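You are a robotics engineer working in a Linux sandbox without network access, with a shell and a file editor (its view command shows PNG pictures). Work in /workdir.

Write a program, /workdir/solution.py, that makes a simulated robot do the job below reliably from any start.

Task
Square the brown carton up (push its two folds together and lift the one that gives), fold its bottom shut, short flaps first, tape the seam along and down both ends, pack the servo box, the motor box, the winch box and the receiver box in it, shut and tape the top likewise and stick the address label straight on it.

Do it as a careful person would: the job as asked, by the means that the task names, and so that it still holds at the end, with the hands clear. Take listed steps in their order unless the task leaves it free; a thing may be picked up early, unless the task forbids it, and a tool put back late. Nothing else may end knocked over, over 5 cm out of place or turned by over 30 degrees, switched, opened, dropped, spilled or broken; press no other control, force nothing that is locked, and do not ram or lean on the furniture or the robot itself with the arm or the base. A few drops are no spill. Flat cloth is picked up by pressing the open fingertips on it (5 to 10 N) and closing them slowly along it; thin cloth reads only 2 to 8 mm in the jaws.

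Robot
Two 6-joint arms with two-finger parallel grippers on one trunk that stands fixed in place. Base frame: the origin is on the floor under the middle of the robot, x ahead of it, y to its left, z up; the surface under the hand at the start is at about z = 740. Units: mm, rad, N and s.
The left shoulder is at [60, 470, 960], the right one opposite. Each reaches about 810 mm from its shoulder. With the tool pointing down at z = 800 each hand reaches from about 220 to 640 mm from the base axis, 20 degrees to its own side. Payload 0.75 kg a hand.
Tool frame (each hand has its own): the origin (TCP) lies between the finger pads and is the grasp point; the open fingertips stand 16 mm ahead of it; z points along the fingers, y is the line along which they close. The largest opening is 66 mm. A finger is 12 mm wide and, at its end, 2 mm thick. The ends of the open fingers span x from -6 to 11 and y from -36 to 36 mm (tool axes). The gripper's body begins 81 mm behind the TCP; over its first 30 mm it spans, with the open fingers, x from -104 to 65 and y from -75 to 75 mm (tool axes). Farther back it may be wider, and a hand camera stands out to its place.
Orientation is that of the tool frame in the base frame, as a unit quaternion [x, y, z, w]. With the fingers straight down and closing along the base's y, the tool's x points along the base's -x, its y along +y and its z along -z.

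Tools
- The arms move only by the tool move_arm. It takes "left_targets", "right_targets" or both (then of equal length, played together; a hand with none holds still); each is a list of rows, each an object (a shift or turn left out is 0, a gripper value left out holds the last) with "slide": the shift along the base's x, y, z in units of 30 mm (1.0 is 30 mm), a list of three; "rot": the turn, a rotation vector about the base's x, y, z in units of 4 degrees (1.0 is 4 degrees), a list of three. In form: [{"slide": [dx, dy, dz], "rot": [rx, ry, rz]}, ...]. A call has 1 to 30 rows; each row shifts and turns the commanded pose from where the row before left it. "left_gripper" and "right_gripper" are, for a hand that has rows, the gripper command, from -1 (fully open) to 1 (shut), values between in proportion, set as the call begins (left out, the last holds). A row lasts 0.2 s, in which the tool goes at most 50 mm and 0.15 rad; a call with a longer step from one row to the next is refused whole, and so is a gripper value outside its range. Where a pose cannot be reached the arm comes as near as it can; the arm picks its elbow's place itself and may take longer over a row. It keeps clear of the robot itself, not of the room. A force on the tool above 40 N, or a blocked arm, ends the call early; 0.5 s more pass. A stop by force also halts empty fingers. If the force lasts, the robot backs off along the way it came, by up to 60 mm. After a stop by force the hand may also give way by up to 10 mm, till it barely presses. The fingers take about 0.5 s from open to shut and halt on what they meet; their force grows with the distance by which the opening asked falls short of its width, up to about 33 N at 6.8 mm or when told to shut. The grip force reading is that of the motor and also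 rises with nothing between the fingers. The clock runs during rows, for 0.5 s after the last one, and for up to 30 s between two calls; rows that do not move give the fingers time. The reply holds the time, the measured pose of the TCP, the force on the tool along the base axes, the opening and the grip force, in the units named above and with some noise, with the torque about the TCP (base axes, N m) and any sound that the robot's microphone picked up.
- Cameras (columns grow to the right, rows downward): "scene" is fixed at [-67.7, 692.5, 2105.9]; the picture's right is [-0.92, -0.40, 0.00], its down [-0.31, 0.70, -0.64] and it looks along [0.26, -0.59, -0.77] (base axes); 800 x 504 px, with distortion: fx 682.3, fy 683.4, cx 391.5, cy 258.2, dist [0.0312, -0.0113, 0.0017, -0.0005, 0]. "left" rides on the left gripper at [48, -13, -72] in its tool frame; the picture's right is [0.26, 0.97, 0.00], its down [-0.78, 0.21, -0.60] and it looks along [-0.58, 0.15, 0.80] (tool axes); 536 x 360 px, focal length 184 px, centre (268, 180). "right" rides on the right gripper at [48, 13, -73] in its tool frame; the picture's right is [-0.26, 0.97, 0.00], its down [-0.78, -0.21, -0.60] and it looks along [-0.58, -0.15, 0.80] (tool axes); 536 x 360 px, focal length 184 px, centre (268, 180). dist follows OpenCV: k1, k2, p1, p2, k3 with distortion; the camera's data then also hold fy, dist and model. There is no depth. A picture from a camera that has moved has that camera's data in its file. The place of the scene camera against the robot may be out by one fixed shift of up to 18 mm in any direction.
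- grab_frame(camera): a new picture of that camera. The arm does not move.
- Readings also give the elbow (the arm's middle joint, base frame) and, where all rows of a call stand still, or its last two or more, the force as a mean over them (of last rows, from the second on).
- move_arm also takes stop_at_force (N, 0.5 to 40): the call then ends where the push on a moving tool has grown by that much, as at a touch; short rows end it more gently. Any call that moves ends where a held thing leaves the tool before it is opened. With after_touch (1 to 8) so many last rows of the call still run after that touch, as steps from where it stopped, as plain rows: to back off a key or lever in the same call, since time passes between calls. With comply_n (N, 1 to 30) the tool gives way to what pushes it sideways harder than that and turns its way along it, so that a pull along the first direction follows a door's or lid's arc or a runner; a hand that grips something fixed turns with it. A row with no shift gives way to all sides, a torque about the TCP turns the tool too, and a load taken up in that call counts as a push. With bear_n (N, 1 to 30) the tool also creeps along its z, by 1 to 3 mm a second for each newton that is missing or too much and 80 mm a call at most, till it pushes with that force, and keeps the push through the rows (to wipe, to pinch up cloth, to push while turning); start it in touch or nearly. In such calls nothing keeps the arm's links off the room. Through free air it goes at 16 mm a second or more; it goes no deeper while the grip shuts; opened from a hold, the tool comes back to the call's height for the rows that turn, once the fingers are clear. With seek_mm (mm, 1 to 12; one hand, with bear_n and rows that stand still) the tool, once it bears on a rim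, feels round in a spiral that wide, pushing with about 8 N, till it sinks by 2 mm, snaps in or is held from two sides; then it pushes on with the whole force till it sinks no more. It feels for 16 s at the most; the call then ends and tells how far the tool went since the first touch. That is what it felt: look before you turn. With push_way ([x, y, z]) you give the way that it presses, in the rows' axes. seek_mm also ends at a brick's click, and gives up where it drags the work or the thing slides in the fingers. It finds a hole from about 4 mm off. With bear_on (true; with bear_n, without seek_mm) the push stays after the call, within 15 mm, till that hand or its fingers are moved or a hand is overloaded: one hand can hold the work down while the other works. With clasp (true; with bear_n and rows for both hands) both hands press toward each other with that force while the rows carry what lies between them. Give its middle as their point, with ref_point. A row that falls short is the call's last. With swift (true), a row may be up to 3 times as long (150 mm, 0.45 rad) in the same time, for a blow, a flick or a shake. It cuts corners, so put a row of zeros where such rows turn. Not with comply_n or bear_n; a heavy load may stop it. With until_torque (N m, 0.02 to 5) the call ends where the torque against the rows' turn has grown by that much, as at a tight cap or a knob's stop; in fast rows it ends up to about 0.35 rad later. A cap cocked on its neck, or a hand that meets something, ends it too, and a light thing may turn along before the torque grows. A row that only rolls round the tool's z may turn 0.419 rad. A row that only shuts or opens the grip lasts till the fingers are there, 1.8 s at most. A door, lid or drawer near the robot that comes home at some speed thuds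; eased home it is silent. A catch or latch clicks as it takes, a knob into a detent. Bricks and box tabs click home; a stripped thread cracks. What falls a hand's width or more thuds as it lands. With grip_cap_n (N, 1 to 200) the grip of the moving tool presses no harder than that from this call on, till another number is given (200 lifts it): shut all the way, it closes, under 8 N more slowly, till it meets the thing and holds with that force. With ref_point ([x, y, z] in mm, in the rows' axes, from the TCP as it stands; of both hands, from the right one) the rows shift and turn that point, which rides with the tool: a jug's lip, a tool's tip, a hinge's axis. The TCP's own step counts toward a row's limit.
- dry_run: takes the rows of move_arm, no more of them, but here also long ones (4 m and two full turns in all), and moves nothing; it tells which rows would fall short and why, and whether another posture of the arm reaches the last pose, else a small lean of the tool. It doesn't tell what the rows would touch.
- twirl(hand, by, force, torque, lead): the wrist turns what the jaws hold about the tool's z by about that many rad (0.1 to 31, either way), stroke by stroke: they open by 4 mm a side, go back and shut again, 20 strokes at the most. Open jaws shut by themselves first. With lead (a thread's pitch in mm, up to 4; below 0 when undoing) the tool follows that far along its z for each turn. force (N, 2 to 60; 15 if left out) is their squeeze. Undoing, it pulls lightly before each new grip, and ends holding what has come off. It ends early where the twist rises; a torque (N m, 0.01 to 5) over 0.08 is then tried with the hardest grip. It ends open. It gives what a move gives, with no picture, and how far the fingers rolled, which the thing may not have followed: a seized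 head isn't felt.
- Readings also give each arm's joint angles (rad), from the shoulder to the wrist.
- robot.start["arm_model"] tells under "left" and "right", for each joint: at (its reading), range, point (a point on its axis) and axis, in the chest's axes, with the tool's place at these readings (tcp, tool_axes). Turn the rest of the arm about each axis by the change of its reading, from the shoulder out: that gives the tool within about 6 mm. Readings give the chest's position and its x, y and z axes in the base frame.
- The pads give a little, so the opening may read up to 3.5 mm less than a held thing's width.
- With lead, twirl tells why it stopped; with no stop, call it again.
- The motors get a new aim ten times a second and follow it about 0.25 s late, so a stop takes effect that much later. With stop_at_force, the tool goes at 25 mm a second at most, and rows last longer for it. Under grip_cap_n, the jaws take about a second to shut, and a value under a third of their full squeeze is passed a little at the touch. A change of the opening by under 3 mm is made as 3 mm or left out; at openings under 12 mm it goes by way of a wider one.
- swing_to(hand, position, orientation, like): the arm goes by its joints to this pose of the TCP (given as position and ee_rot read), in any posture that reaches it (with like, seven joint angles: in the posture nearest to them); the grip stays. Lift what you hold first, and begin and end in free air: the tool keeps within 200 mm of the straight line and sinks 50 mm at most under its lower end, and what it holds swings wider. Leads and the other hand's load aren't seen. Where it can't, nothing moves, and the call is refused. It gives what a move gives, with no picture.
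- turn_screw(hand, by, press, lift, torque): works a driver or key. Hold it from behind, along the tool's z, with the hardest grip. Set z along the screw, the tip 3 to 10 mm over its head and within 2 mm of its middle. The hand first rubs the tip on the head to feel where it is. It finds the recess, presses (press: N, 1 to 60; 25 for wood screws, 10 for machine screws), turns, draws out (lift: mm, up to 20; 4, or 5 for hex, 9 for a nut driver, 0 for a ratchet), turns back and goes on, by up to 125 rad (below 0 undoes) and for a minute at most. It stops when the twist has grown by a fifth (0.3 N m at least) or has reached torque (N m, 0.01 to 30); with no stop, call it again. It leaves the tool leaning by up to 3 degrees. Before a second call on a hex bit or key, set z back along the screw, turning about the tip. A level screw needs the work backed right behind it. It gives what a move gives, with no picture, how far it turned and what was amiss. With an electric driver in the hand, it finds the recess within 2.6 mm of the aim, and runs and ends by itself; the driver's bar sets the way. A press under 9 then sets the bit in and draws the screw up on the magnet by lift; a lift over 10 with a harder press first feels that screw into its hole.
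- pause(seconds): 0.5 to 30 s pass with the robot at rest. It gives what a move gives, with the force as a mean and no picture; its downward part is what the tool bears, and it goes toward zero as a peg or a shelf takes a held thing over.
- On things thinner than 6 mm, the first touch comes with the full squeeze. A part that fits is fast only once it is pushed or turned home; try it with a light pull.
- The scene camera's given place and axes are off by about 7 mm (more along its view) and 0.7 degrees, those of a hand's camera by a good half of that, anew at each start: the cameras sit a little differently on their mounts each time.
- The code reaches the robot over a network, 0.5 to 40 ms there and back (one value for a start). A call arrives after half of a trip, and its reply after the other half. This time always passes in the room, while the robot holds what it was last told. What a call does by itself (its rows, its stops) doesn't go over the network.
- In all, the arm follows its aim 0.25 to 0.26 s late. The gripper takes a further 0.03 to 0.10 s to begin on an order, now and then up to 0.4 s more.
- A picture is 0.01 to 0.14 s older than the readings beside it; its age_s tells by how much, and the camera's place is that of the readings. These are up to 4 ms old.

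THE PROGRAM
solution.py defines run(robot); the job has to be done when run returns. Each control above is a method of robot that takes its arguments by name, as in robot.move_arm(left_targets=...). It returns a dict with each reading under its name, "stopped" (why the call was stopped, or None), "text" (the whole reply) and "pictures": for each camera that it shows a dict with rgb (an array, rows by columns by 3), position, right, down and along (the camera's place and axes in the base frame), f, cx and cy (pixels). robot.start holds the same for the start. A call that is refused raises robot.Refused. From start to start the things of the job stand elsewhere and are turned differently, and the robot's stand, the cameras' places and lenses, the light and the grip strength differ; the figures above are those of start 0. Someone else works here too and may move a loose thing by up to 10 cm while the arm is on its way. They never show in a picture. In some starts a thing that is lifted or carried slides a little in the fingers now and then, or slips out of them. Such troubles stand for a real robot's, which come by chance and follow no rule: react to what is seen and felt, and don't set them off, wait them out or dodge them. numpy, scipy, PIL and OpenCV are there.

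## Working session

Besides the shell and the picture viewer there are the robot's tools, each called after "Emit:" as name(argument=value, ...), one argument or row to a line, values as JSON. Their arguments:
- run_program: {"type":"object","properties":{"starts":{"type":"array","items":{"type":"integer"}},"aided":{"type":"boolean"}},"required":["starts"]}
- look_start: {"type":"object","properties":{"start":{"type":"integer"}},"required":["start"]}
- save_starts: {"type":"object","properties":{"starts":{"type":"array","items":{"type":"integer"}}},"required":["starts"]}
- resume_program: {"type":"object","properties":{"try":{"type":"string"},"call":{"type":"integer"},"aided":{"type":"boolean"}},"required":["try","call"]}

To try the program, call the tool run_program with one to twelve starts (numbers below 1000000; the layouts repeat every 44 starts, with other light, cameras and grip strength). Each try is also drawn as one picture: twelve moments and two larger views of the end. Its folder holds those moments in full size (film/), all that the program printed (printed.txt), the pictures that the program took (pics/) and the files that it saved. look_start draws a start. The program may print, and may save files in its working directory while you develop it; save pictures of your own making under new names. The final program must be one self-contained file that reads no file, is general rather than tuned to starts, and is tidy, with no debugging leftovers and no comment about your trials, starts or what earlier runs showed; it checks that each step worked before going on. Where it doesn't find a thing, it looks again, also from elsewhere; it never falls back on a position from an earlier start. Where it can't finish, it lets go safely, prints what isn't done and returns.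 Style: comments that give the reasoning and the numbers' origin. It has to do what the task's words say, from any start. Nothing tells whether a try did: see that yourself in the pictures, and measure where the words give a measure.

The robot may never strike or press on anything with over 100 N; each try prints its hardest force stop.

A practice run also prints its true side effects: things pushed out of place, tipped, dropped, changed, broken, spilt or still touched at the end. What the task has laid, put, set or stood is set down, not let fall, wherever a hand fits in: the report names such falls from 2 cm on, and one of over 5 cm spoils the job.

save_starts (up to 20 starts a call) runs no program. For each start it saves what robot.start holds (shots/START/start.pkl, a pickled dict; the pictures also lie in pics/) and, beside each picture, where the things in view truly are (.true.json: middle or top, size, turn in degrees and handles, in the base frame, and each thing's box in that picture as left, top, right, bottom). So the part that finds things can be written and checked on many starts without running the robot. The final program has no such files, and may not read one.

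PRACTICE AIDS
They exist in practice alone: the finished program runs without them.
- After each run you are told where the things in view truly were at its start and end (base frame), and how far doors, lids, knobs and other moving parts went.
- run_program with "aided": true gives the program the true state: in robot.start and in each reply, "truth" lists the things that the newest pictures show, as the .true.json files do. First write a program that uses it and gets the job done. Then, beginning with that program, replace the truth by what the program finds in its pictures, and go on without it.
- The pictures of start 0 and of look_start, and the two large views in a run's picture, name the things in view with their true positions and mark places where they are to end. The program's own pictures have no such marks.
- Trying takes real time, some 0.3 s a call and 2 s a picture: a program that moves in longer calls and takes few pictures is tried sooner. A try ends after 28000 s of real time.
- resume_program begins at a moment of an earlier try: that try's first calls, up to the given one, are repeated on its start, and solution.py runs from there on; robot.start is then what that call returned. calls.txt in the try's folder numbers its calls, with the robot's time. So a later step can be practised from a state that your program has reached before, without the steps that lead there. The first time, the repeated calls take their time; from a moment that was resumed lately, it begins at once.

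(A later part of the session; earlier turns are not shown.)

```bash
cd /workdir; sed -n 440,880p src/p8_steps.py
```

```text
    """
    return placed((2, 0, 12), rx(cant * RAD) @ ry(slant * RAD) @ DOWN @ rz(np.pi), (-47.5, -18.7, -14))


def gun_way(job, gun, held):
    """The ways up with the lying gun and down again; `held` is the hand's pose on the gun in the air.

    Lifted flat, the gun would swivel in the jaws under its weight. So it is first rolled on to its
    edge, with its nose on the table, which also sets the slant. The wrist is already turned over as
    for taping; it reaches the handle only with the fingers pointing forward.
    """
    right, nose = job.right, ROLLER - (0, 12, 26)
    room, loaded = Blocks(job.carton.blocks() + [job.wall]), right.holding(GUN_BALLS, held.inv())
    for aside, cant, slant, yaw, drag in product((25, 65, 105), (0, 4, 8, 12), (-12, -20, -5), (-25, -40), (0, 70, 140)):
        grip = gun @ gun_grip(slant, cant)
        way = [grip @ Pose((0, 0, -60)), grip]
        for roll, moved, slanted in ((cant, 0, 0), (20, 0.3, 0.1), (35, 0.7, 0.5), (46, 1, 1), (58, 1, 1)):
            R = rz(moved * (yaw * RAD - gun.yaw)) @ gun.R @ ry(4 * moved * RAD) @ rx(roll * RAD)
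            hand = gun_grip(slant).toward(held, slanted)
            at = vec(*grip.p[:2], TABLE + 3) + moved * vec(-drag, aside, 0) + Z * (R @ (hand.p - nose))[2]
            way.append(Pose(at, R @ hand.R))
        way.append(way[-1].shifted(Z * 130))
        track = right.traced(right.inverse(way[0])[1], between(way))
        if (track and min(map(joint_room, track)) > 0.12 and max(q[4] for q in track) < -0.4 and min(map(right.slack, way)) > 18
                and min(room.clearance(loaded.balls(q)) for q in track[3:]) > -job.leeway):
            return Plan(right, way, track[0], 0), Plan(right, way[::-1], track[-1], 0)
    raise Trouble('the right hand does not reach the tape gun')


@patient
def take_gun(job):
    body, right, gun = job.body, job.right, job.pose('tape gun')
    body.hands({right: OPEN})
    path, = job.confirm('tape gun', job.enter(gun_way(job, gun, gun_grip(SLANT))[0]))
    body.go(right, path[1], step=10, within=2, grips={right: 56})
    body.go(right, path[2], step=3, grips={right: 0}, rest=3)
    if not 17 < right.width < 27:
        raise Trouble('the tape gun is not in the jaws')
    job.origin.setdefault('tape gun', job.pose('tape gun'))
    job.take('tape gun', right, GUN_BALLS, gun_grip(SLANT).inv())
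    body.carry(right, path[3:-1], step=7)
    body.carry(right, path[-1:], step=12)
    job.track('tape gun', job.glance('tape gun'), 3)


def put_gun_back(job):
    """Sets the gun down the way that it was taken up. It may have slid in the jaws, so it is looked at on the way."""
    body, right, place = job.body, job.right, job.origin['tape gun']
    for _ in range(2):
        job.track('tape gun', job.glance('tape gun'), 4)
        path = job.enter(gun_way(job, place, job.held['tape gun'][1].inv())[1]).path
    body.carry(right, path[1:2], step=10)
    body.push(right, path[2:-2], step=7)
    body.go(right, path[-2], step=2, grips={right: 40}, rest=2)
    job.leave('tape gun', place)
    body.go(right, path[-1].shifted(Z * 30), step=12, grips={right: 56})


def return_gun(job):
    take_gun(job)
    put_gun_back(job)


def aimed(job, angle, x, z):
    """The tool's pose with the roller at (x, z) of the rim, and the gun pointing `angle` down from the seam."""
    K = job.carton.rim
    return placed(ROLLER, K.R @ ry(angle * RAD) @ rx(np.pi / 2), K([x, 0, z])) @ job.held['tape gun'][1].inv()


def tape_plan(job):
    way = [aimed(job, *stop) for stop in ((130, END + 45, -66), (130, END + 28, -66), (130, END, TOP), (86, 100, TOP),
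                                          (86, -END, TOP), (30, -END, 0), (30, -END, -45))]
    plan = job.plan(job.right, [way[:2]], beyond=way[2:])
    if min(abs(q[4]) for q in job.right.traced(plan.posture, between(way)) or [[0] * 6]) < 0.25:
        raise Trouble('the wrist would come straight along the seam')
    return plan


def run_tape(job, plan):
    """One strip: up the right end, along the seam and down the left end.

    The gun twists in the jaws like a spring. Held aslant to the card, it evens out the roller's push.
    """
    body, left, right = job.body, job.left, job.right
    gun = partial(aimed, job)

    def look():
        views = job.glance('carton')
        job.track('carton', views, 4)
        job.track('tape gun', views, 3)

    def roll(way, force, *path, step=7):
        body.push(right, path, step=step, bear_n=force, push_way=(job.carton.rim.R @ way).tolist())

    def free(*path):
        """Off the card; the push has left the arm's aim off, so each pose is reached before the next."""
        right.lag = np.zeros(6)
        for pose in path:
            body.carry(right, [pose], step=7, within=3)

    job.enter(plan)
    look()
    body.carry(right, [gun(130, END + 28, -66), gun(130, END + 3, -66)], step=10)
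    roll(-X, 4, *[gun(130, END, -66)] * 4, gun(130, END, 4), step=5)
    # The roller has to be well over the edge before it is pressed down, or it drops behind it and jams.
    free(gun(120, END + 3, TOP + 4), gun(86, END - 31, TOP + 3))
    roll(-Z, 5, *[gun(86, END - 31, TOP)] * 3, gun(86, -20, TOP))
    if right.width > 27:
        raise Trouble('the roller has jammed')

    # The tape now holds the flaps. The left hand makes way, and holds the carton beside the seam.
    K = job.carton.rim
    body.go(left, left.pose.shifted(Z * 60), step=15)
    pin_down(job, K, ((-70, 62), (-50, 62)), leans((-60, -75, -90), (45, 55, 65), (0, 90, 180, 270), K.R))
    roll(-Z, 5, gun(86, 14 - END, TOP))
    free(gun(70, 8 - END, TOP + 4), gun(45, -END - 4, TOP), gun(30, -END - 3, -2))
    roll(X, 3, *[gun(30, -END, -2)] * 4, gun(30, -END, -41), step=5)
    # Tipped forward, the gun brings its blade on to the tape.
    for a in (44, 52, 58, 64):
        roll(X, 3, gun(a, -END, -41), step=5)
    free(gun(55, -END - 25, -41), gun(55, -END - 40, 40))
    body.carry(right, [gun(75, -END - 40, 110)], step=15)
    retreat(body, left, Z * 70)


def pin_down(job, top, spots, axes=None):
    """The left fingertips press on one of these spots of a level face, and stay there."""
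    job.body.hands({job.left: 0})
    paths = [[placed(TIP, R, top([x, y, z])) for z in (35, 7)] for x, y in spots
             for R in axes or leans((-55, -80, -105), (40, 52, 64), (0, 180, 90, 270))]
    job.body.go(job.left, job.reach(job.left, paths, job.everything(), []).path[1], step=8, within=2)
    job.bear(job.left, 20)


def tape_shows(job, view):
    """For spots along the seam and down both ends: whether the view shows them a stronger orange than the card beside."""
    spots = [(side * (LONG + CARD) / 2, z) for side in (-1, 1) for z in (-12, -26, -40)] + [(x, CARD) for x in range(-110, 111, 20)]
    points = job.carton.rim([[(x, y, z) for y in (-12, 12, -40, 40)] for x, z in spots])
    pixels, depth = view.pixels(points), view.camera().local(points)[..., 2]
    clear = (np.abs(view.cast(job.things(), pixels.reshape(-1, 2))[0].reshape(depth.shape) - depth) < 12) & (sampled(view.clear, pixels) > 0.99)
    orange = tint(sampled(cv2.blur(view.image, (3, 3)), pixels)).sum(-1)
    # Tape stands out by 0.3 to 0.6, and bare card by under 0.1.
    return clear.all(1) & (orange[:, :2].min(1) - orange[:, 2:].mean(1) > 0.15)


def tape_holds(job):
    """The hands look at the ends and the seam till tape has shown all along. Where it glares it shows only from elsewhere."""
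    K, shown = job.carton.rim, False
    for (x, z, tilts, aside), arm in product(((115, -15, (45, 55), 20), (40, 0, (15, 30), 0), (115, -15, (40, 60), 45)), job.body.arms):
        inward = K.yaw / RAD + 180 * (arm is job.right) - aside
        try:
            view = job.look(arm, K([-arm.side * x, 0, z]), (inward - 15, inward, inward + 15), tilts, (210, 270), gaze=10)
        except Trouble:
            continue
        job.track('carton', [view], 3)
        shown |= tape_shows(job, view)
        if shown.all():
            return True
    return False


def shut_and_tape(job):
    fold_shut(job)
    for attempt in range(3):
        try:
            take_gun(job)
            plan = tape_plan(job)
            break
        except Trouble:
            if attempt == 2:
                raise
            let_go(job, job.right)
    run_tape(job, plan)
    put_gun_back(job)


# ---------------------------------------------------------------- turning the carton over

@patient
def slide_shut(job, place, yaw):
    """Both open hands clasp the shut carton's ends and take it along the table."""
    body = job.body
    line = job.carton.rim @ Pose((0, 0, -26))
    end = Pose(vec(*place, line.p[2]), rz(yaw - np.pi / 2))
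    way = [line.toward(end, t) for t in (0, 0.33, 0.67, 1)]
    body.hands({arm: OPEN for arm in body.arms})
    plans = []
    for arm in body.arms:
        side, options = -arm.side, []
        for face, tilt, aslant in product((1, -1), (80, 70, 60, 50), (0, 18)):
            R = rx(side * aslant * RAD) @ ry(-side * tilt * RAD) @ frame(-side * X, y=face * Y)
            tool = placed(TIP, R, (side * (LONG / 2 + 10), 0, 0))
            off = tool.shifted(X * side * 14)
            options.append([way[0] @ off @ Pose((0, 0, -35)), way[0] @ off] + [step @ tool for step in way] + [end @ off])
        plans.append(job.reach(arm, options))
    paths = dict(zip(body.arms, job.confirm('carton', *plans)))
    body.move({arm: path[1:3] for arm, path in paths.items()}, step=8)
    if body.move({arm: path[2:3] * 8 + path[3:-1] for arm, path in paths.items()}, step=12, press=body.arms, clasp=True, bear_n=3):
        raise Trouble('the hands were stopped while they held the carton')
    job.carton = job.carton.moved(end @ line.inv())
    for arm in body.arms:
        arm.lag = np.zeros(6)
    body.move({arm: path[-1:] for arm, path in paths.items()}, step=6)
    for arm in body.arms:
        retreat(body, arm, -60 * arm.pose.R[:, 2])


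@patient
def lay_down(job, place):
    """Takes the near flap that the carton stands on by its right end, and lays the carton on its far wall.

    No other part of the shut carton fits the jaws. The inner finger pushes the short flap aside
    and wedges between the two, so the carton is pinned down while it goes in and comes out.
    """
    body, left, right = job.body, job.left, job.right
    carton = job.carton
    K = carton.rim
    edge = vec(*K([0, WIDE / 2 + CARD / 2, 0])[:2], TABLE)
    paths = []
    for yaw, tilt in product((5, -5, 15), (24, 30)):
        way = tumbled(carton, edge, K.R[:, 1], place, yaw * RAD, ((5, 0.05), (20, 0.25), (45, 0.6), (70, 0.9), (90, 1)))
        grip = Pose(vec(*K([LONG / 2 - 8, -WIDE / 2, 0])[:2], TABLE + 42), K.R @ ry(-tilt * RAD) @ frame(-X, x=-Z))
        held = [step.pose @ carton.pose.inv() @ grip for step in way]
        paths.append([grip @ Pose((0, 0, -60)), grip @ Pose((0, 0, -40)), grip] + held + [held[-1] @ Pose((0, 0, -60))])
    body.hands({right: 34})
    plan = job.reach(right, paths)
    path, = job.confirm('carton', plan)
    pin_down(job, job.carton.rim, [(-85, -62)])
    body.go(right, path[1], step=10, within=2)
    body.go(right, path[2], step=4, within=3)
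    pinch_flaps(job, right)
    retreat(body, left, Z * 40, vec(-20, 150, 90))
    body.carry(right, path[3:-1], step=10)
    job.carton = job.carton.moved(path[-2] @ path[2].inv())
    pin_down(job, Pose(job.carton.middle + Z * (WIDE + CARD) / 2, rz(job.carton.yaw)), [(-25, 85)])
    body.grip(right, 16)
    body.go(right, path[-1], step=6)
    retreat(body, left, Z * 40, vec(-20, 190, 110))


# ---------------------------------------------------------------- packing

def height(box):
    return 2 * np.abs(box.pose.R[2]) @ box.half


def box_grips(box, slants):
    """Tool poses on a box, in its own frame. A slant leans the fingers toward the camera, about the jaws' line."""
    up = np.argmax(np.abs(box.pose.R[2]))
    point = box.pose.p + Z * max(box.half[up] - 14, 20 - box.half[up])
    return [box.pose.inv() @ Pose(point, frame(-Z, y=way * box.pose.R[:, k]) @ ry(slant * RAD))
            for k in range(3) if k != up and box.half[k] < 27 for way in (1, -1) for slant in slants]


def from_above(pose):
    return [pose.shifted(Z * 55), pose]


def free_slot(job):
    """The top of the lower of two stacks, in the rim's frame. The hand fits in only along the carton's middle line."""
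    slots = [vec(54, 0, CARD - HIGH), vec(-54, 0, CARD - HIGH)]
    for name in job.packed:
        x, _, z = job.carton.rim.local(job.pose(name).p) + Z * height(job.block(name)) / 2
        if z > slots[int(x < 0)][2]:
            slots[int(x < 0)] = vec(np.sign(x) * np.clip(abs(x), 44, 64), 0, z)
    return min(slots, key=lambda slot: round(slot[2]))


def into_carton(job, box, grip):
    """The ways in which the hand can bring a box to its slot: along its fingers, with its back toward the middle."""
    K, slot, hand = job.carton.rim, free_slot(job), box.pose @ grip
    under = Pose(box.pose.p - Z * height(box) / 2, frame(Z, y=hand.R[:, 1]))
    ends = [K @ Pose(slot, rz(flip)) @ under.inv() @ hand for flip in (0, np.pi)]
    return [[end.shifted(Z * 205 - K.R[:, 0] * slot[0] * 0.7), end] for end in ends]


def ease(plans):
    """How comfortable plans are, in mm of clearance; a nearly stretched arm counts as tight."""
    return min(min(plan.room, 3 + min(map(plan.arm.slack, plan.path)) / 8) for plan in plans)


def packing_plans(job, name, box):
    """The right hand's way to a box and from there into the carton."""
    others = job.room(without=[name]) + job.carton.blocks()

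    def plans(grip):
        return (job.plan(job.right, [from_above(box.pose @ grip)], others, []),
                job.plan(job.right, into_carton(job, box, grip), job.everything(), [], enough=8))

    return max(possible(plans, box_grips(box, (8, 15, 22, -24, -32))), key=ease)


def relay_plans(job, name):
    """The left hand's way to a box and from there to a spot where the right hand can take it."""
    box, board = job.block(name), job.block('board')
    others = job.room(without=[name]) + job.carton.blocks()
    long = box.pose.R[:, np.argmax(box.half * (np.abs(box.pose.R[2]) < 0.5))]
    R = rz(np.arctan(long[0] / long[1])) @ box.pose.R

    def plans(y):
        spot = vec(job.home['board'].p[0] - 60, y, TABLE)
        outside = np.max(np.abs(board.pose.local(spot)[:2]) - board.half[:2])
        there = Block(Pose(spot + Z * (height(box) / 2 + height(board) * (outside < 0)), R), 2 * box.half)
        if -25 < outside < 45 or any(np.linalg.norm((job.pose(n).p - spot)[:2]) < 85 for n in GOODS if n != name):
            raise Trouble('there is no free spot for the %s' % name)
        onward = ease(packing_plans(job, name, there))
        both = max(possible(lambda grip: [job.plan(job.left, [from_above(b.pose @ grip)], others, []) for b in (box, there)],
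                            box_grips(box, (0, 18, 32, -18, -32, -45))), key=ease)
        return min(onward, ease(both)) - abs(y) / 200, both

    return max(possible(plans, np.arange(-125, 101, 25)), key=lambda found: found[0])[1]


def put_box_back(job, name):
    arm, pose = job.held[name]
    grip = job.origin[name] @ pose.inv()
    travel(job.body, arm, grip.shifted(Z * 55), job.everything(), margin=15, within=2)
    set_box_down(job, name, grip.shifted(Z * 55), grip)


def set_box_down(job, name, above, end):
    body, arm = job.body, job.held[name][0]
    body.carry(arm, [end.toward(above, 0.5)], step=12)
    body.carry(arm, [end.shifted(Z * 6)], step=10)
    job.touch(arm)
    job.leave(name)
    body.grip(arm, min(OPEN, arm.width + 15))
    arm.lag = np.zeros(6)
    body.go(arm, end.toward(above, 0.5), above, step=12)


def carry_box(job, name, take, put):
    """Picks a box up and sets it down, along two planned paths."""
    body, arm, box = job.body, take.arm, job.block(name)
    width = 2 * np.abs(take.path[1].R[:, 1] @ box.pose.R) @ box.half
    (above, grip), = job.confirm(name, job.enter(take))
    body.go(arm, grip, step=10, within=2)
    if not width - 6 < body.grip(arm, width - 7) < width + 3:
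        raise Trouble('the %s is not in the jaws' % name)
    job.origin[name] = job.pose(name)
    job.take(name, arm, np.array([[0, 0, 0, np.linalg.norm(box.half) - 6]]), take.path[1].inv() @ box.pose)
    body.carry(arm, [above], step=10)
    job.enter(put)
    above, end = job.confirm('carton', put)[0] if arm is job.right else put.path
    job.track(name, job.glance(name), 3)
    set_box_down(job, name, above, end)


@patient
def pack_box(job, name):
    """What the right hand cannot reach with ease, the left one first brings nearer."""
    job.body.hands({arm: OPEN for arm in job.body.arms})
    try:
        plans = packing_plans(job, name, job.block(name))
    except Trouble:
        plans = None
    if plans and ease(plans) > (0 if name in job.origin else 3.5):
        carry_box(job, name, *plans)
    else:
        carry_box(job, name, *relay_plans(job, name))
        retreat(job.body, job.left, vec(-20, 170, 130))


# ---------------------------------------------------------------- the label

LABEL = SIZES['label'][0]
BITE = 14.0      # how far the fingertips reach over the label's end


def label_hand(grip, near, slope):
    """The tool's pose when the label's near third, which is stiff in the jaws, slopes down from the frame `near`."""
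    return near @ Pose(R=ry(slope * RAD)) @ Pose((BITE, 0, 0)) @ grip


def label_place(job):
    """The middle of the left top flap, along the seam."""
    return job.carton.rim @ Pose((0, WIDE / 4, CARD))


def laying(job, grip):
    """The way down. The far end lands first and then stays where it is."""
    third, slope, poses = LABEL / 3, 32, []
    for droop, above in ((46, 25), (46, 0), (30, 0), (15, 0), (0, 0)):
        c, s = 2 * np.cos(droop * RAD) + np.cos(slope * RAD), 2 * np.sin(droop * RAD) + np.sin(slope * RAD)
        poses.append(label_hand(grip, label_place(job) @ Pose((LABEL / 2 - third * c, 0, third * s + above)), slope))
    return poses


@patient
def take_label(job):
    """Pinches the end that stands out of the feeder, and draws the label off."""
    body, left = job.body, job.left
    near = job.pose('feeder') @ Pose((-LABEL / 2, 0, 0))

    def plans(grip):
        low, shut = (label_hand(grip, near @ Pose((x, 0, z)), 25) for x, z in ((1, 6), (3, 16)))
        take = [low.shifted(-near.R[:, 0] * 40), low, shut, shut.shifted(near.R @ vec(-100, 0, 70))]
        return job.plan(left, [take], job.everything(), []), job.plan(left, [laying(job, grip)]), grip

    grips = [placed(TIP, R, (0, 0, 0)) for R in leans((0, -15, -30), [90], (90, 270))]
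    take, _, grip = max(possible(plans, grips), key=lambda found: ease(found[:2]))
    body.hands({left: 22})
    path, = job.confirm('feeder', job.enter(take))
    body.go(left, path[1], step=6, within=1.5)
    body.go(left, path[2], step=3, grips={left: 0}, rest=3)
    left.load = np.column_stack([grip.local([(x, y, -x / 4) for x in (5, 45, 85) for y in (-30, 0, 30)]), [11] * 9])
    body.go(left, path[3], step=6)
    return grip


@patient
def stick_label(job, grip):
    """The right fingertips stick the label's far end down, the left hand lets go, and the rest is pressed on."""
    body, left, right = job.body, job.left, job.right
    path, = job.confirm('carton', job.reach(left, [laying(job, grip)]))
    K = label_place(job)
    job.look(right, K([0, 0, 40]), (110, 140, 170), (25, 45), (200, 260))
    body.go(left, path[1], step=5, within=1.5)
    body.go(left, *path[2:], step=4, within=1.5)
    left.load = None
    body.hands({right: 0})
    press = job.reach(right, [[placed(TIP, R, K([38, 0, z])) for z in (35, 5)]
                              for R in leans((40, 70, 100), (0, 15, 30), (0, 90, 180, 270))]).path[1]
    body.go(right, press, step=8, within=2)
    job.bear(right, 8)
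    body.go(left, path[-1].shifted(Z * 5), step=2, grips={left: 13}, rest=3)
    body.go(left, path[-1].shifted(K.R @ vec(-30, 0, 9)), step=4)
    retreat(body, left, K.R @ vec(-30, 0, 60), vec(0, 120, 60))
    for x in (-38, -76):
        spot = press.shifted(K.R[:, 0] * x)
        right.lag = np.zeros(6)
        body.go(right, right.pose.shifted(Z * 30), spot.shifted(Z * 25), spot, step=8, within=2)
        job.bear(right, 8)
    retreat(body, right, Z * 120)
    job.packed['label'] = job.carton.pose.inv() @ K
```

```bash
cd /workdir; cat src/p9_run.py src/lib.py src/dv.py; cat mk.sh; cat mock.py
```

```text
# ---------------------------------------------------------------- the whole job

def let_go(job, arm):
    """Frees a hand after a step that went wrong, and takes it back the way that its fingers point."""
    body, name = job.body, next((name for name, (holder, _) in job.held.items() if holder is arm), None)
    arm.lag = np.zeros(6)
    if name and arm.width < max(10, arm.asked + 1.5):
        pose = job.pose(name)
        job.leave(name, Pose((*pose.p[:2], job.origin[name].p[2]), job.origin[name].R))
    if name in job.held:
        retreat(body, arm, Z * 120)
        put_box_back(job, name) if name in GOODS else put_gun_back(job)
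    elif arm.pose.p[2] < TABLE + 300:
        arm.load = None
        if arm.width > arm.asked + 0.7:
            body.grip(arm, min(OPEN, arm.width + 20))
        retreat(body, arm, -55 * arm.pose.R[:, 2], Z * 70)


def free_hands(job):
    for arm in (job.right, job.left):
        for _ in range(3):
            try:
                let_go(job, arm)
                break
            except Trouble:
                pass


def pursue(job, next_step):
    """Does the step that the state of things calls for, and looks again, till there is none."""
    tried = Counter()
    while max(tried.values(), default=0) < 7:
        step = next_step
        try:
            step, *args = next_step(job, tried) or [None]
            if not step:
                return
            step(job, *args)
            job.leeway = 3
        except Trouble as trouble:
            print('Once more, as %s.' % trouble)
            job.leeway += 1.5
            free_hands(job)
        tried[step] += 1
    raise Trouble('one of its steps fails again and again')


def seen_carton(job):
    job.find('carton', (job.right, job.left))
    return job.carton


def opening(job, tried):
    carton = seen_carton(job)
    if carton.shear < (6.5 if tried[open_carton] >= tried[crack_carton] else 4.2) * RAD:
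        return (crack_carton, *((20, 0), (23, 0), (23, -3), (26, 3))[tried[crack_carton] % 4])
    if not carton.up:
        return (open_carton,) if carton.shear < 40 * RAD else (tip_up, 'bottom', tipping_place(job), TURNING_YAW)


def shutting(job, tried):
    if 'tape gun' in job.origin:
        job.find('tape gun', [job.right])
        if max(np.divide(job.pose('tape gun').gap(job.origin['tape gun']), (30, 18 * RAD))) > 1 and tried[return_gun] < 3:
            return (return_gun,)
        del job.origin['tape gun']
    carton, place = seen_carton(job), work_place(job)
    folds = [carton.fold(flap) for flap in carton.upper_flaps]
    # Only tape keeps both long flaps down. A third strip would not do what two have not done.
    if carton.up not in job.taped and min(folds[2:]) > 75 and (tape_holds(job) or tried[shut_and_tape] > 2):
        job.taped.add(carton.up)
    if carton.up in job.taped:
        return None
    if max(folds[2:]) > 22:
        return (shut_and_tape,) if carton.near(place, WORK_YAW, 28, 8) or tried[slide_shut] > 2 else (slide_shut, place, WORK_YAW)
    if not job.taped and max(folds[:2]) < 25:
        return square_up if carton.near(place, WORK_YAW, 60, 25) else shift_carton, place, WORK_YAW
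    if carton.near(place, WORK_YAW, *((20, 6) if tried[shift_carton] < 3 else (30, 9))):
        return (shut_and_tape,)
    return shift_carton, place, WORK_YAW


def turning_over(job, tried):
    carton, place = seen_carton(job), turning_place(job)
    if carton.up == 'bottom':
        return (lay_down, place + (15, 0)) if carton.near(place, TURNING_YAW, 30, 10) else (slide_shut, place, TURNING_YAW)
    if not carton.up:
        return tip_up, 'top', packing_place(job), PACKING_YAW
    if not carton.near(packing_place(job), PACKING_YAW, 25, 10):
        return shift_carton, packing_place(job), PACKING_YAW


def packing(name):
    def next_step(job, tried):
        job.find(name, (job.right, job.left))
        if np.all(np.abs(job.carton.rim.local(job.pose(name).p)[:2]) < (LONG / 2, WIDE / 2)):
            job.packed[name] = job.carton.pose.inv() @ job.places.pop(name)
        else:
            return pack_box, name
    return next_step


def label_carton(job):
    stick_label(job, take_label(job))


def labelling(job, tried):
    if 'label' not in job.packed:
        seen_carton(job)
        return (label_carton,)
    K = label_place(job)
    job.track('label', [job.look(job.right, K.p, (60, 100, 140), (10, 30), (220, 280))] + job.glance('label'))


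STAGES = ([('open the carton', opening), ('square it up, shut and tape its bottom', shutting), ('turn it over', turning_over)]
          + [('pack the ' + name, packing(name)) for name in GOODS]
          + [('shut and tape its top', shutting), ('stick the label on', labelling)])


def park(job):
    for arm in (job.right, job.left):
        travel(job.body, arm, PARKED[arm.hand], job.everything(), step=45)
# development loader and harness: all parts in one namespace
import glob as _g, os as _o, pickle, time, sys, re as _re, copy as _copy, traceback
SRC=_o.environ.get('SRC','/workdir/src')
for _f in sorted(_g.glob(SRC+'/p[0-9]*.py')):
    exec(compile(open(_f).read(), _f, 'exec'), globals())
np.set_printoptions(precision=1, suppress=True, linewidth=170)
def I(v): return str(np.round(v).astype(int).tolist()).replace(' ','')
def load(f): return pickle.load(open(f,'rb'))
def loads(f):
    with open(f,'rb') as h:
        while True:
            try: yield pickle.load(h)
            except EOFError: return
_print=print
TR={}; FRESH={}; LOG=[None]
def log(*a):
    if LOG[0]: print(*a,file=LOG[0],flush=True)
    else: print(*a,flush=True)
class Spy:
    """counts calls, keeps the truth, logs odd lines"""
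    def __init__(s,robot,n=0): s.r=robot; s.n=n; s.start=robot.start; s.Refused=robot.Refused; s.t=0; s.see(robot.start)
    def see(s,r):
        new={t['name']:t for t in r.get('truth',[])}; FRESH.update(new); TR.update(new); s.t=r.get('time_s',s.t)
    def __getattr__(s,k):
        def f(**a):
            s.n+=1; s.args=a
            if k!='grab_frame' and s.looked: FRESH.clear()
            s.looked=k=='grab_frame'; r=getattr(s.r,k)(**a); s.see(r)
            if k!='grab_frame':
                for l in r.get('text','').split('\n'):
                    if l.startswith('stopped'): l=l[:95]+' L%s R%s'%(I(r['left_wrist_force']),I(r['right_wrist_force']))
                    if l.strip() and not l.startswith(('left','right','chest','time_s','stops so far')): log(f'   >>{s.n}',l[:200])
            else:
                for p in r['pictures'].values(): p['call']=s.n
            return r
        return f
    looked=False
TNAME={'board':'goods board','feeder':'address label','label':'address label','tape gun':'red tape gun'}
def tfit(T):
    W={n.split()[2]:t for n,t in T.items() if n.endswith('wall')}
    th=[t['now'] if w!='back' else 180-t['now'] for w,t in W.items()]
    if not th: return None
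    th=th[0]*RAD
    folds={(w,e):TR.get(f'brown carton {w} {e} flap',{'now':0})['now']*RAD for w in WALLS for e in ('top','bottom')}
    pl=Carton(Pose(),th,folds).plates(); A=[];B=[]
    for n,t in T.items():
        k=n.split()[2:]
        if n=='brown carton': key='front'
        elif n.endswith('wall'): key=k[0]
        elif n.endswith('flap'): key=(k[0],k[1])
        else: continue
        p,l,h=pl[key]; A.append(p([h/2,0,0])); B.append(t['centre'])
    A=np.array(A);B=np.array(B,float)
    if th<10*RAD and 'brown carton' in TR: return Carton(tpose(TR['brown carton'],740),th,folds)
    if len(A)<4: return None
    R=Rot.align_vectors(B-B.mean(0),A-A.mean(0))[0].as_matrix()
    return Carton(Pose(B.mean(0)-R@A.mean(0),R),th,folds)
def tpose(t,z=None):
    c=np.array(t['centre'],float)
    if z is not None: c[2]=z
    return Pose(c,rz((t['yaw']+90*('gun' not in t['name']))*RAD))
def cs(c): return f"{(c.up or 'l')[0]}{I(c.middle)} y{c.yaw/RAD:.0f} W{c.shear/RAD:.0f} "+' '.join(f'{k[0][0]}{k[1][0]}{v/RAD:.0f}' for k,v in c.folds.items() if abs(v)>4*RAD and not(c.up and k[1]!=c.up and v>1.3))
def state(job,name):
    if name=='carton':
        c=job.carton; t=tfit(FRESH); s=cs(c)
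        if t:
            s+=f' | err{I(c.middle-t.middle-job.gauge)} y{-c.swing_to(t.yaw)/RAD:.0f} W{(c.shear-t.shear)/RAD:.0f} '+' '.join(f'{k[0][0]}{k[1][0]}={v/RAD:.0f}' for k,v in t.folds.items() if abs(v-c.folds.get(k,0))>7*RAD and f'brown carton {k[0]} {k[1]} flap' in FRESH)
            if t.up!=c.up or max(np.abs(t.pose.R[2]))<.998: s+=' TILT'+str(t.pose.R[2].round(2))
        return s
    p=job.pose(name); s=f'{I(p.p)} y{p.yaw/RAD:.0f}'; t=FRESH.get(TNAME.get(name,name))
    if name in job.held: h=job.held[name][1]; s+=f' held{I(h.p)}'+(I(turn_of(h.R@gun_grip(0).R)/RAD) if 'gun' in name else '')
    if t: s+=f" | err{I(p.p-t['centre']-job.gauge)} y{((p.yaw-tpose(t).yaw)/RAD+90)%180-90:.0f}"
    return s
def unlean(R):
    z=R[:,2]; az=np.arctan2(z[1],z[0])/RAD; t=np.arccos(np.clip(-z[2],-1,1))/RAD; M=lean(az,t,0).T@R
    return round(az),round(t),round(np.arctan2(M[1,0],M[0,0])/RAD)
def frozen(job):
    b=job.body; r,rep=b.robot,b.reply; b.robot=b.reply=None; d=pickle.dumps(job); b.robot,b.reply=r,rep; return d
REC=[None]; PEEK=set(); PEEK_CAMS=['scene']; PEEK_ROWS=[30]
def record(*a):
    if REC[0]: pickle.dump(a,REC[0]); REC[0].flush()
def wrap(owner,name,make):
    if owner: setattr(owner,name,make(getattr(owner,name)))
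    else: globals()[name]=make(globals()[name])
Job.gauge=np.zeros(3)
def instrument():
    def view(f):
        def g(eyes,name,pic,arms):
            v=f(eyes,name,pic,arms); v.call=pic.get('call'); v.name=name
            record('shot',v.call,name,dict(pic,rgb=cv2.imencode('.png',pic['rgb'])[1]),arms,dict(FRESH)); return v
        return g
    wrap(Eyes,'view',view)
    def seeing(tag):
        def make(f):
            def g(job,name,views,*a):
                record(tag,job.body.robot.n,name,[v.call for v in views],a,frozen(job),dict(FRESH)); t=time.process_time(); m=f(job,name,views,*a)
                log(f"  {job.body.robot.n} {tag} {name.split()[-1 if 'gun' in name else 0]} {''.join(v.name[0] for v in views)} {m.shown:.0f}/{m.part*100:.0f}%/{m.doubt:.1f}{'' if m.sure else '!'}",state(job,name),*[f'{time.process_time()-t:.0f}s']*(tag=='hunt')); return m
            return g
        return make
    wrap(Job,'track',seeing('track')); wrap(Job,'hunt',seeing('hunt'))
    def enter(f):
        def g(job,p):
            if p.room<6 or min(map(p.arm.slack,p.path))<15: log('    ',p.arm.hand,'room',round(p.room),unlean(p.path[0].R),'slack',round(min(map(p.arm.slack,p.path))),'q5',round(p.posture[4],1))
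            return f(job,p)
        return g
    wrap(Job,'enter',enter)
    def take(f):
        def g(b,reply):
            pre=[(a.q.copy(),a.lag.copy()) for a in b.arms] if hasattr(b.left,'q') else None; f(b,reply); r=b.robot
            if pre and hasattr(r,'args'):
                record('call',r.n,r.args,{k:v for k,v in reply.items() if k not in('pictures','truth')},{a.hand:(*p,a.q.copy(),a.goal,a.pose,a.follow(a.goal,a.joints)-a.offset) for a,p in zip(b.arms,pre)},[(x.name,x.lineno) for x in traceback.extract_stack() if 'p8_' in x.filename])
                if PEEK and any(x.name in PEEK for x in traceback.extract_stack()) and not any(x.name in('travel','look') for x in traceback.extract_stack()):
                    n=r.n; FRESH.clear()
                    for c in PEEK_CAMS: b.job.eyes.view(*b.job.eyes.shoot(c))
                    t=tfit(FRESH)
                    if t: log(f'     peek {n}',cs(t),'TILT'+str(t.pose.R[2].round(2)) if max(np.abs(t.pose.R[2]))<.999 else '')
        return g
    wrap(Body,'take',take)
    def step(n):
        def make(f):
            def g(job,*a):
                r=job.body.robot; log(f'{r.n} t{r.t:.0f} {n}',*[x if isinstance(x,(str,int)) else I(x) if isinstance(x,np.ndarray) else '' for x in a]); record('ck',r.n,n,frozen(job),dict(TR))
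                globals()['ROWS']=PEEK_ROWS[0] if n in PEEK else 30
                try: return f(job,*a)
                except Trouble as e:
                    if not hasattr(e,'told'): e.told=1; log(f'  !!{r.n} {n}:',repr(e),'line',[x.lineno for x in traceback.extract_tb(e.__traceback__) if 'p8_' in x.filename])
                    raise
            return g
        return make
    for n in 'crack_carton open_carton tip_up square_up draw_square crease_short shift_carton fold_shorts fold_first_long fold_second_long hold_seam take_gun run_tape put_gun_back put_box_back tape_holds slide_shut lay_down pack_box take_label stick_label'.split(): wrap(None,n,step(n))
def rundir(run): return (_g.glob(f'/workdir/runs/{run}')+_g.glob(f'/workdir/runs/{run.replace("/","_start")}')+_g.glob(f'/workdir/runs/{run}_*'))[0]
class Rec:
    '''a run's records, for work offline'''
    def __init__(s,run):
        s.all=list(loads(rundir(run)+'/rec.pkl')); s.shots={r[1]:r for r in s.all if r[0]=='shot'}; s.seen=[r for r in s.all if r[0] in('track','hunt')]
    def shot(s,n):
        _,_,name,pic,arms,_=s.shots[n]; return name,dict(pic,rgb=cv2.imdecode(pic['rgb'],1)),arms
    def at(s,n,k=0):
        '''job, name, views of the k-th track/hunt record at call n'''
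        r=[r for r in s.seen if r[1]==n][k]; job=pickle.loads(r[5]); FRESH.clear(); FRESH.update(r[6])
        for m,x in s.shots.items():
            if m<=n: TR.update(x[5])
        return job,r[2],s.views(job,r[3])
    def views(s,job,calls):
        vs=[job.eyes.view(*s.shot(c)) for c in calls]
        for v,c in zip(vs,calls): v.call=c; v.name=s.shots[c][2]
        return vs
def restore(robot,run,n):
    ck=[r for r in loads(rundir(run)+'/rec.pkl') if r[0]=='ck' and r[1]==n][0]
    job=pickle.loads(ck[3]); TR.update(ck[4]); job.body.robot=Spy(robot,n); return job
def drive(robot,first=0,last=99,resume=None,before=None):
    globals()['print']=lambda *a,**k:_print(*a,**{'file':LOG[0],**k})
    LOG[0]=open('log.txt','w'); REC[0]=open('rec.pkl','wb'); instrument(); t0=time.time()
    try:
        if resume: job=restore(robot,*resume)
        else:
            job=Job(Spy(robot)); job.begin(); t=TR.get('brown carton')
            if t: job.gauge=(job.carton.pose.p-t['centre'])*(1,1,0)
            log('gauge',I(job.gauge),*[n.split()[0][:2]+state(job,n).replace(' ','') for n in job.places])
        job.body.job=job
        if before: before(job)
        for k,(what,nxt) in list(enumerate(STAGES))[first:last]:
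            record('ck',job.body.robot.n,what,frozen(job),dict(TR)); log(f'== {job.body.robot.n} stage {k} {what}'); pursue(job,nxt)
        park(job); end='DONE'
    except Exception as e:
        end='FAILED '+repr(e)[:80]; log(traceback.format_exc(limit=-4) if not isinstance(e,Trouble) else '')
    log(end,f'{(time.time()-t0)/60:.0f} min cpu {time.process_time():.0f}'); _print(end)
exec(compile(open('/workdir/src/dv.py').read(),'dv','exec'),globals())
# drawing helpers for development
def draw(view,things,sought=None,scale=2,width=1.5,crop=None,tag=''):
    rgb=view.image@np.linalg.inv(CHANNELS).T; im=np.clip(rgb*120,0,255)[:,:,::-1].astype('u1').copy()
    im[view.clear==0]=im[view.clear==0]*0.8+vec(40,0,20)
    im=cv2.resize(im,None,fx=scale,fy=scale,interpolation=cv2.INTER_CUBIC)
    e=Edges(view,things,sought or things,5); miss,trust=e.match(np.zeros(len(e.at)),width)
    for a,t,pl in zip(e.at,trust,e.plain):
        c=((255,255,0) if pl else (0,255,0)) if t>.25 else ((255,0,255) if pl else (0,0,255))
        cv2.circle(im,tuple((((a+.5)*scale-.5)*16).astype(int)),14,c,-1,cv2.LINE_AA,4)
    if crop:
        m=(np.median(e.at,0) if len(e.at) else view.centre)*scale; H,W=im.shape[:2]
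        x=int(np.clip(m[0]-crop[0]/2,0,max(0,W-crop[0]))); y=int(np.clip(m[1]-crop[1]/2,0,max(0,H-crop[1]))); im=im[y:y+crop[1],x:x+crop[0]].copy()
    cv2.putText(im,str(tag),(4,14),0,.5,(0,255,255)); return im
def sheet(ims,cols,out='v/a.png'):
    H=max(m.shape[0] for m in ims);W=max(m.shape[1] for m in ims); O=np.zeros(((len(ims)+cols-1)//cols*H,cols*W,3),'u1')
    for i,m in enumerate(ims): O[i//cols*H:i//cols*H+m.shape[0],i%cols*W:i%cols*W+m.shape[1]]=m
    cv2.imwrite(out if out.startswith('/') else '/workdir/'+out,O)
# mk.sh first,last starts... : the mock on two cores, only what is odd
st=$1; shift; f(){ ST=$st python mock.py "$@" 2>&1 | awk '/^[0-9]+ t[0-9]+ /{step=$3; next} /^ *[0-9]+ (track|hunt)|^Once/{next} {gsub(/  +/," "); sub(/!![0-9]+ [a-z_]+:/,"!!"); l=(/DONE|FAILED/ ? $0 : "   " step ":" $0); if(l!=p) print l; p=l}'; }
h=$(($#/2)); f "${@:1:h}" > /tmp/a & f "${@:h+1}" > /tmp/b; wait; cat /tmp/a /tmp/b | cut -c1-130
# kinematic dry run of the whole job: perfect tracking, no physics, no pictures
import sys,json,os; sys.path.insert(0,'/workdir/src'); import lib; from lib import *
class Mock:
    class Refused(Exception): pass
    def __init__(s):
        s.q={h:PARKED[h].copy() for h in SIDE}; s.L={h:Links(h) for h in SIDE}; FRICTION[:]=0; WEIGHTS[:]=0; s.w={'left':66.,'right':66.}; s.t=0; s.n=0; s.start=s.reply()
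    def reply(s):
        r={'time_s':s.t,'stopped':None,'text':''}
        for h in SIDE: r[h+'_joint angles']=np.insert(s.q[h],2,0); r[h+'_gripper_width']=s.w[h]
        return r
    def swing_to(s,hand,like,**k):
        s.n+=1; s.t+=1.5; s.q[hand]=np.delete(like,2); return s.reply()
    def move_arm(s,**k):
        s.n+=1
        for h,L in s.L.items():
            P=L.forward(s.q[h]); bad=0
            for row in k.get(h+'_targets') or []:
                P=Pose(P.p+30*np.array(row.get('slide',[0,0,0])),turn(4*RAD*np.array(row.get('rot',[0,0,0]),float))@P.R); s.q[h]=L.follow(P,s.q[h])
                if (joint_room(s.q[h])<0 or L.slack(P)<0) and not bad: bad=1; log('  MOCK: out of reach',h,P.p,s.q[h].round(2))
            if h+'_gripper' in k:
                w=(1-k[h+'_gripper'])*33; st=[f.name for f in traceback.extract_stack()]
                s.w[h]=2.2 if 'pinch_flaps' in st or ('tip_up' in st or 'draw_square' in st) and w==0 else 21 if 'take_gun' in st and w==0 else w+6 if 'carry_box' in st else w
        d=apart(*[a.balls(s.q[a.hand]) for a in s.job.body.arms])
        if d<12: log('  MOCK: arms',round(d),'apart at',s.n)
        s.t+=.5+.2*max(len(k.get(h+'_targets') or []) for h in SIDE)
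        return s.reply()
def truth(i):
    T={}
    for c in ['scene','left','right']:
        for t in json.load(open(f'/workdir/shots/{i}/pics/000_{c}.true.json'))['things']: T[t['name']]=t
    return T
def layjob(i):
    rng=np.random.default_rng(i); job=Job(Mock()); job.body.robot.job=job; T=truth(i) if i<20 else {}
    cx,cy=np.subtract(T['address label']['centre'][:2],(124,230)) if T else (rng.uniform(395,506),rng.uniform(-234,-32))
    u=lambda a,b=None:np.r_[rng.uniform(-a,a,2),0]; yaw=lambda a:rz(rng.uniform(-a,a)*RAD)
    B=Pose(vec(cx-61,cy+245,744.5)+u(8),yaw(4)); P={'board':B,'feeder':Pose((cx+124,cy+230,815),yaw(3)),'tape gun':Pose(vec(cx+40,cy-415,769)+u(40)*(1.5,.3,0),rz(10*RAD)@yaw(16))}
    for n,(x,y) in zip(GOODS,((-47,50),(-47,-50),(47,50),(47,-50))): P[n]=B@Pose((x,y,4.5+SIZES[n][2]/2),yaw(6))
    for n in P:
        if TNAME.get(n,n) in T: P[n]=tpose(T[TNAME.get(n,n)])
    C=tpose(T['brown carton'],740) if 'brown carton' in T else Pose(vec(cx,cy,740)+u(30),yaw(9))
    job.carton=job.last_seen=Carton(C,3*RAD); job.places=P; job.home=dict(P); job.set_walls(); return job
Job.find=lambda *a:None; Job.track=lambda *a:Match(99,1,1,99); Job.glance=lambda *a:[]; Eyes.shoot=lambda *a:(0,0,0); Eyes.view=lambda *a:None
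def play(i,first=0,last=99):
    job=layjob(i); t0=time.time()
    try:
        for what,nxt in STAGES[first:last]: pursue(job,nxt)
        park(job); log(i,'DONE',job.body.robot.n,'calls',round(job.body.robot.t),'s; cpu',round(time.time()-t0))
    except Trouble as e: log(i,'FAILED',what,e)
if __name__=='__main__':
    tr=Job.track; instrument(); Job.track=tr; Eyes.view=lambda *a:None; lib.frozen=lambda j:0
    import lib as _l; _l.tape_shows=lambda j,v:np.ones(1,bool)*(j.body.robot.n%2>-1)
    lo,hi=map(int,os.environ.get('ST','0,99').split(','))
    for i in sys.argv[1:]: play(int(i),lo,hi)
```

```bash
cd /workdir; cat ed.py; cat lg.py; python lg.py 096/0 | grep -v peek | head -90
```

```text
# sub(file, old, new): exact, unique replacement; between(file, start, end, new): replace from start up to (not including) end
def sub(f,a,b):
    f='/workdir/src/'+[x for x in __import__('os').listdir('/workdir/src') if x.startswith(f) and x.endswith('.py')][0]; s=open(f).read()
    assert s.count(a)==1,(f,s.count(a),a[:60]); open(f,'w').write(s.replace(a,b))
def cut(f,a,z,b):
    f='/workdir/src/'+[x for x in __import__('os').listdir('/workdir/src') if x.startswith(f) and x.endswith('.py')][0]; s=open(f).read()
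    assert s.count(a)==1,(f,s.count(a),a[:60]); i=s.index(a); j=s.index(z,i+1) if z else len(s); open(f,'w').write(s[:i]+b+s[j:])
# lg.py run [from [to]] [-a]: the log without the uneventful lines
import sys,re,glob
a=[x for x in sys.argv[1:] if x!='-a']; every='-a' in sys.argv
lo,hi=(list(map(int,a[1:]))+[0,10**6][len(a)-1:])[:2]
for f in sorted(glob.glob('/workdir/runs/'+(a[0].replace('/','_start') if '/' in a[0] else a[0]+'_*')+'/log.txt')):
    out=[]; n=0; last=None; print('#####',f.split('/')[-2])
    for l in open(f):
        l=l.rstrip(); m=re.match(r'[ =>!]*(\d+)',l); n=int(m[1]) if m else n
        if not lo<=n<=hi or not l: continue
        if l.startswith('gauge'):
            e=[abs(int(v)) for x in re.findall(r'err\[(.*?)\]',l) for v in x.split(',')]; out.append(l[:16]+' maxerr %d'%max(e or [0])); continue
        if re.match(r' +\d+ (track|hunt)',l):
            e=re.search(r'err\[(.*?)\] y(\S+)(?: W(\S+))?(.*)',l)
            big=e and (max(abs(int(v)) for v in e[1].split(','))>4 or abs(float(e[2]))>2 or abs(float(e[3] or 0))>3 or 'TILT' in e[4] or re.search(r'[fb][tb]=',e[4]))
            key=(l.split()[2],re.sub(r'\d+s$','',l.split('|')[-1]))
            if not every and (not(big or '!' in l or ' hunt ' in l) or key==last): continue
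            last=key; l=' '+re.sub(r' +',' ',l.replace('track ','').replace('carton ','').replace('-0 ','0 ').replace('TILT','T')).strip()
        elif re.match(r'\d+ t\d+ ',l):
            l=re.sub(r' t\d+ ',' ',l).strip()
            if out and re.match(r'\d+ [a-z_]+',out[-1]) and len(out[-1])<150: out[-1]+='; '+l; continue
        elif l.startswith('=='): l=' '.join(l.split()[:4])
        elif 'heard' in l:
            l=l.strip().replace('heard: ','').replace(', ','').replace('rip','r')
            if out and out[-1].startswith('>>') and 'stopped' not in out[-1]: out[-1]+=' '+l[2:]; continue
        elif 'stopped' in l: l=re.sub(r'; the comm.*?( L\[|$)',r'\1',l.strip())
        out.append(l[:170])
    print('\n'.join(out))
##### 096_start0
gauge [2,1,0] bo maxerr 3
== 39 stage 0
41 crack_carton 20 0; 62 open_carton
 88 slr 351/95%/1.7 l[339,-344,823] y-4 W72 | err[-2,-7,-2] y-2 W0
88 tip_up bottom [352,-294]
 107 hunt receiver slr 62/84%/2.1 [380,-44,761] y-1 | err[-1,0,0] y1 0s
== 107 stage 1
110 shift_carton [352,-274]; 123 square_up [352,-274]; 123 draw_square [352,-274]; 144 crease_short
     left room 7 (-62, 55, 180) slack 13 q5 0.5
159 square_up [352,-274]; 159 draw_square [352,-274]
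     left room 15 (-53, 45, 78) slack 7 q5 0.9
 180 slr 271/74%/1.8! b[345,-282,876] y55 W85 lb-23 bb-11 rb41 | err[-1,-1,1] y-1 W1
 180 hunt slr 272/75%/1.5! b[344,-282,876] y55 W84 lb-22 bb-11 rb41 | err[-1,-1,1] y0 W1 2s
180 crease_short
     left room 8 (-59, 55, 180) slack 6 q5 0.5
195 shift_carton [352,-274]; 210 fold_shorts
     left room 6 (-66, 55, 90) slack 31 q5 0.5
223 fold_first_long
244 fold_second_long
263 hold_seam
278 take_gun; 296 put_back tape gun; 312 take_gun; 329 put_back tape gun; 343 take_gun
Once more, as the right arm has no posture for its next step.
360 put_back tape gun; 378 fold_first_long
397 fold_second_long
418 hold_seam
435 take_gun; 452 put_back tape gun; 466 take_gun; 485 put_back tape gun; 501 take_gun
Once more, as the right arm has no posture for its next step.
517 put_back tape gun; 538 fold_first_long
560 fold_second_long
581 hold_seam
 598 slr 301/87%/1.3 b[358,-270,876] y53 W90 fb88 lb85 bt4 bb62 rb85 | err[-2,1,-1] y0 W1 bb=90
Once more, as a flap has not stayed down.
603 fold_first_long
626 fold_second_long
643 hold_seam
659 take_gun; 675 put_back tape gun; 688 take_gun; 703 put_back tape gun; 717 take_gun
Once more, as the right arm has no posture for its next step.
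735 put_back tape gun; 753 fold_first_long
777 fold_second_long
796 hold_seam
811 take_gun; 827 put_back tape gun; 843 take_gun; 859 put_back tape gun; 876 take_gun
Once more, as the right arm has no posture for its next step.
896 put_back tape gun; 913 fold_first_long
937 fold_second_long
957 hold_seam
973 take_gun; 990 put_back tape gun; 1006 take_gun; 1023 put_back tape gun; 1037 take_gun
Once more, as the right arm has no posture for its next step.
1057 put_back tape gun; 1072 fold_first_long
1096 fold_second_long
1114 hold_seam
 1132 slr 299/86%/1.3 b[356,-273,876] y52 W90 fb89 lb84 bt4 bb62 rb86 | err[-3,0,-1] y0 W1 bb=90
Once more, as a flap has not stayed down.
FAILED Trouble('one of its steps fails again and again') 26 min cpu 99
```

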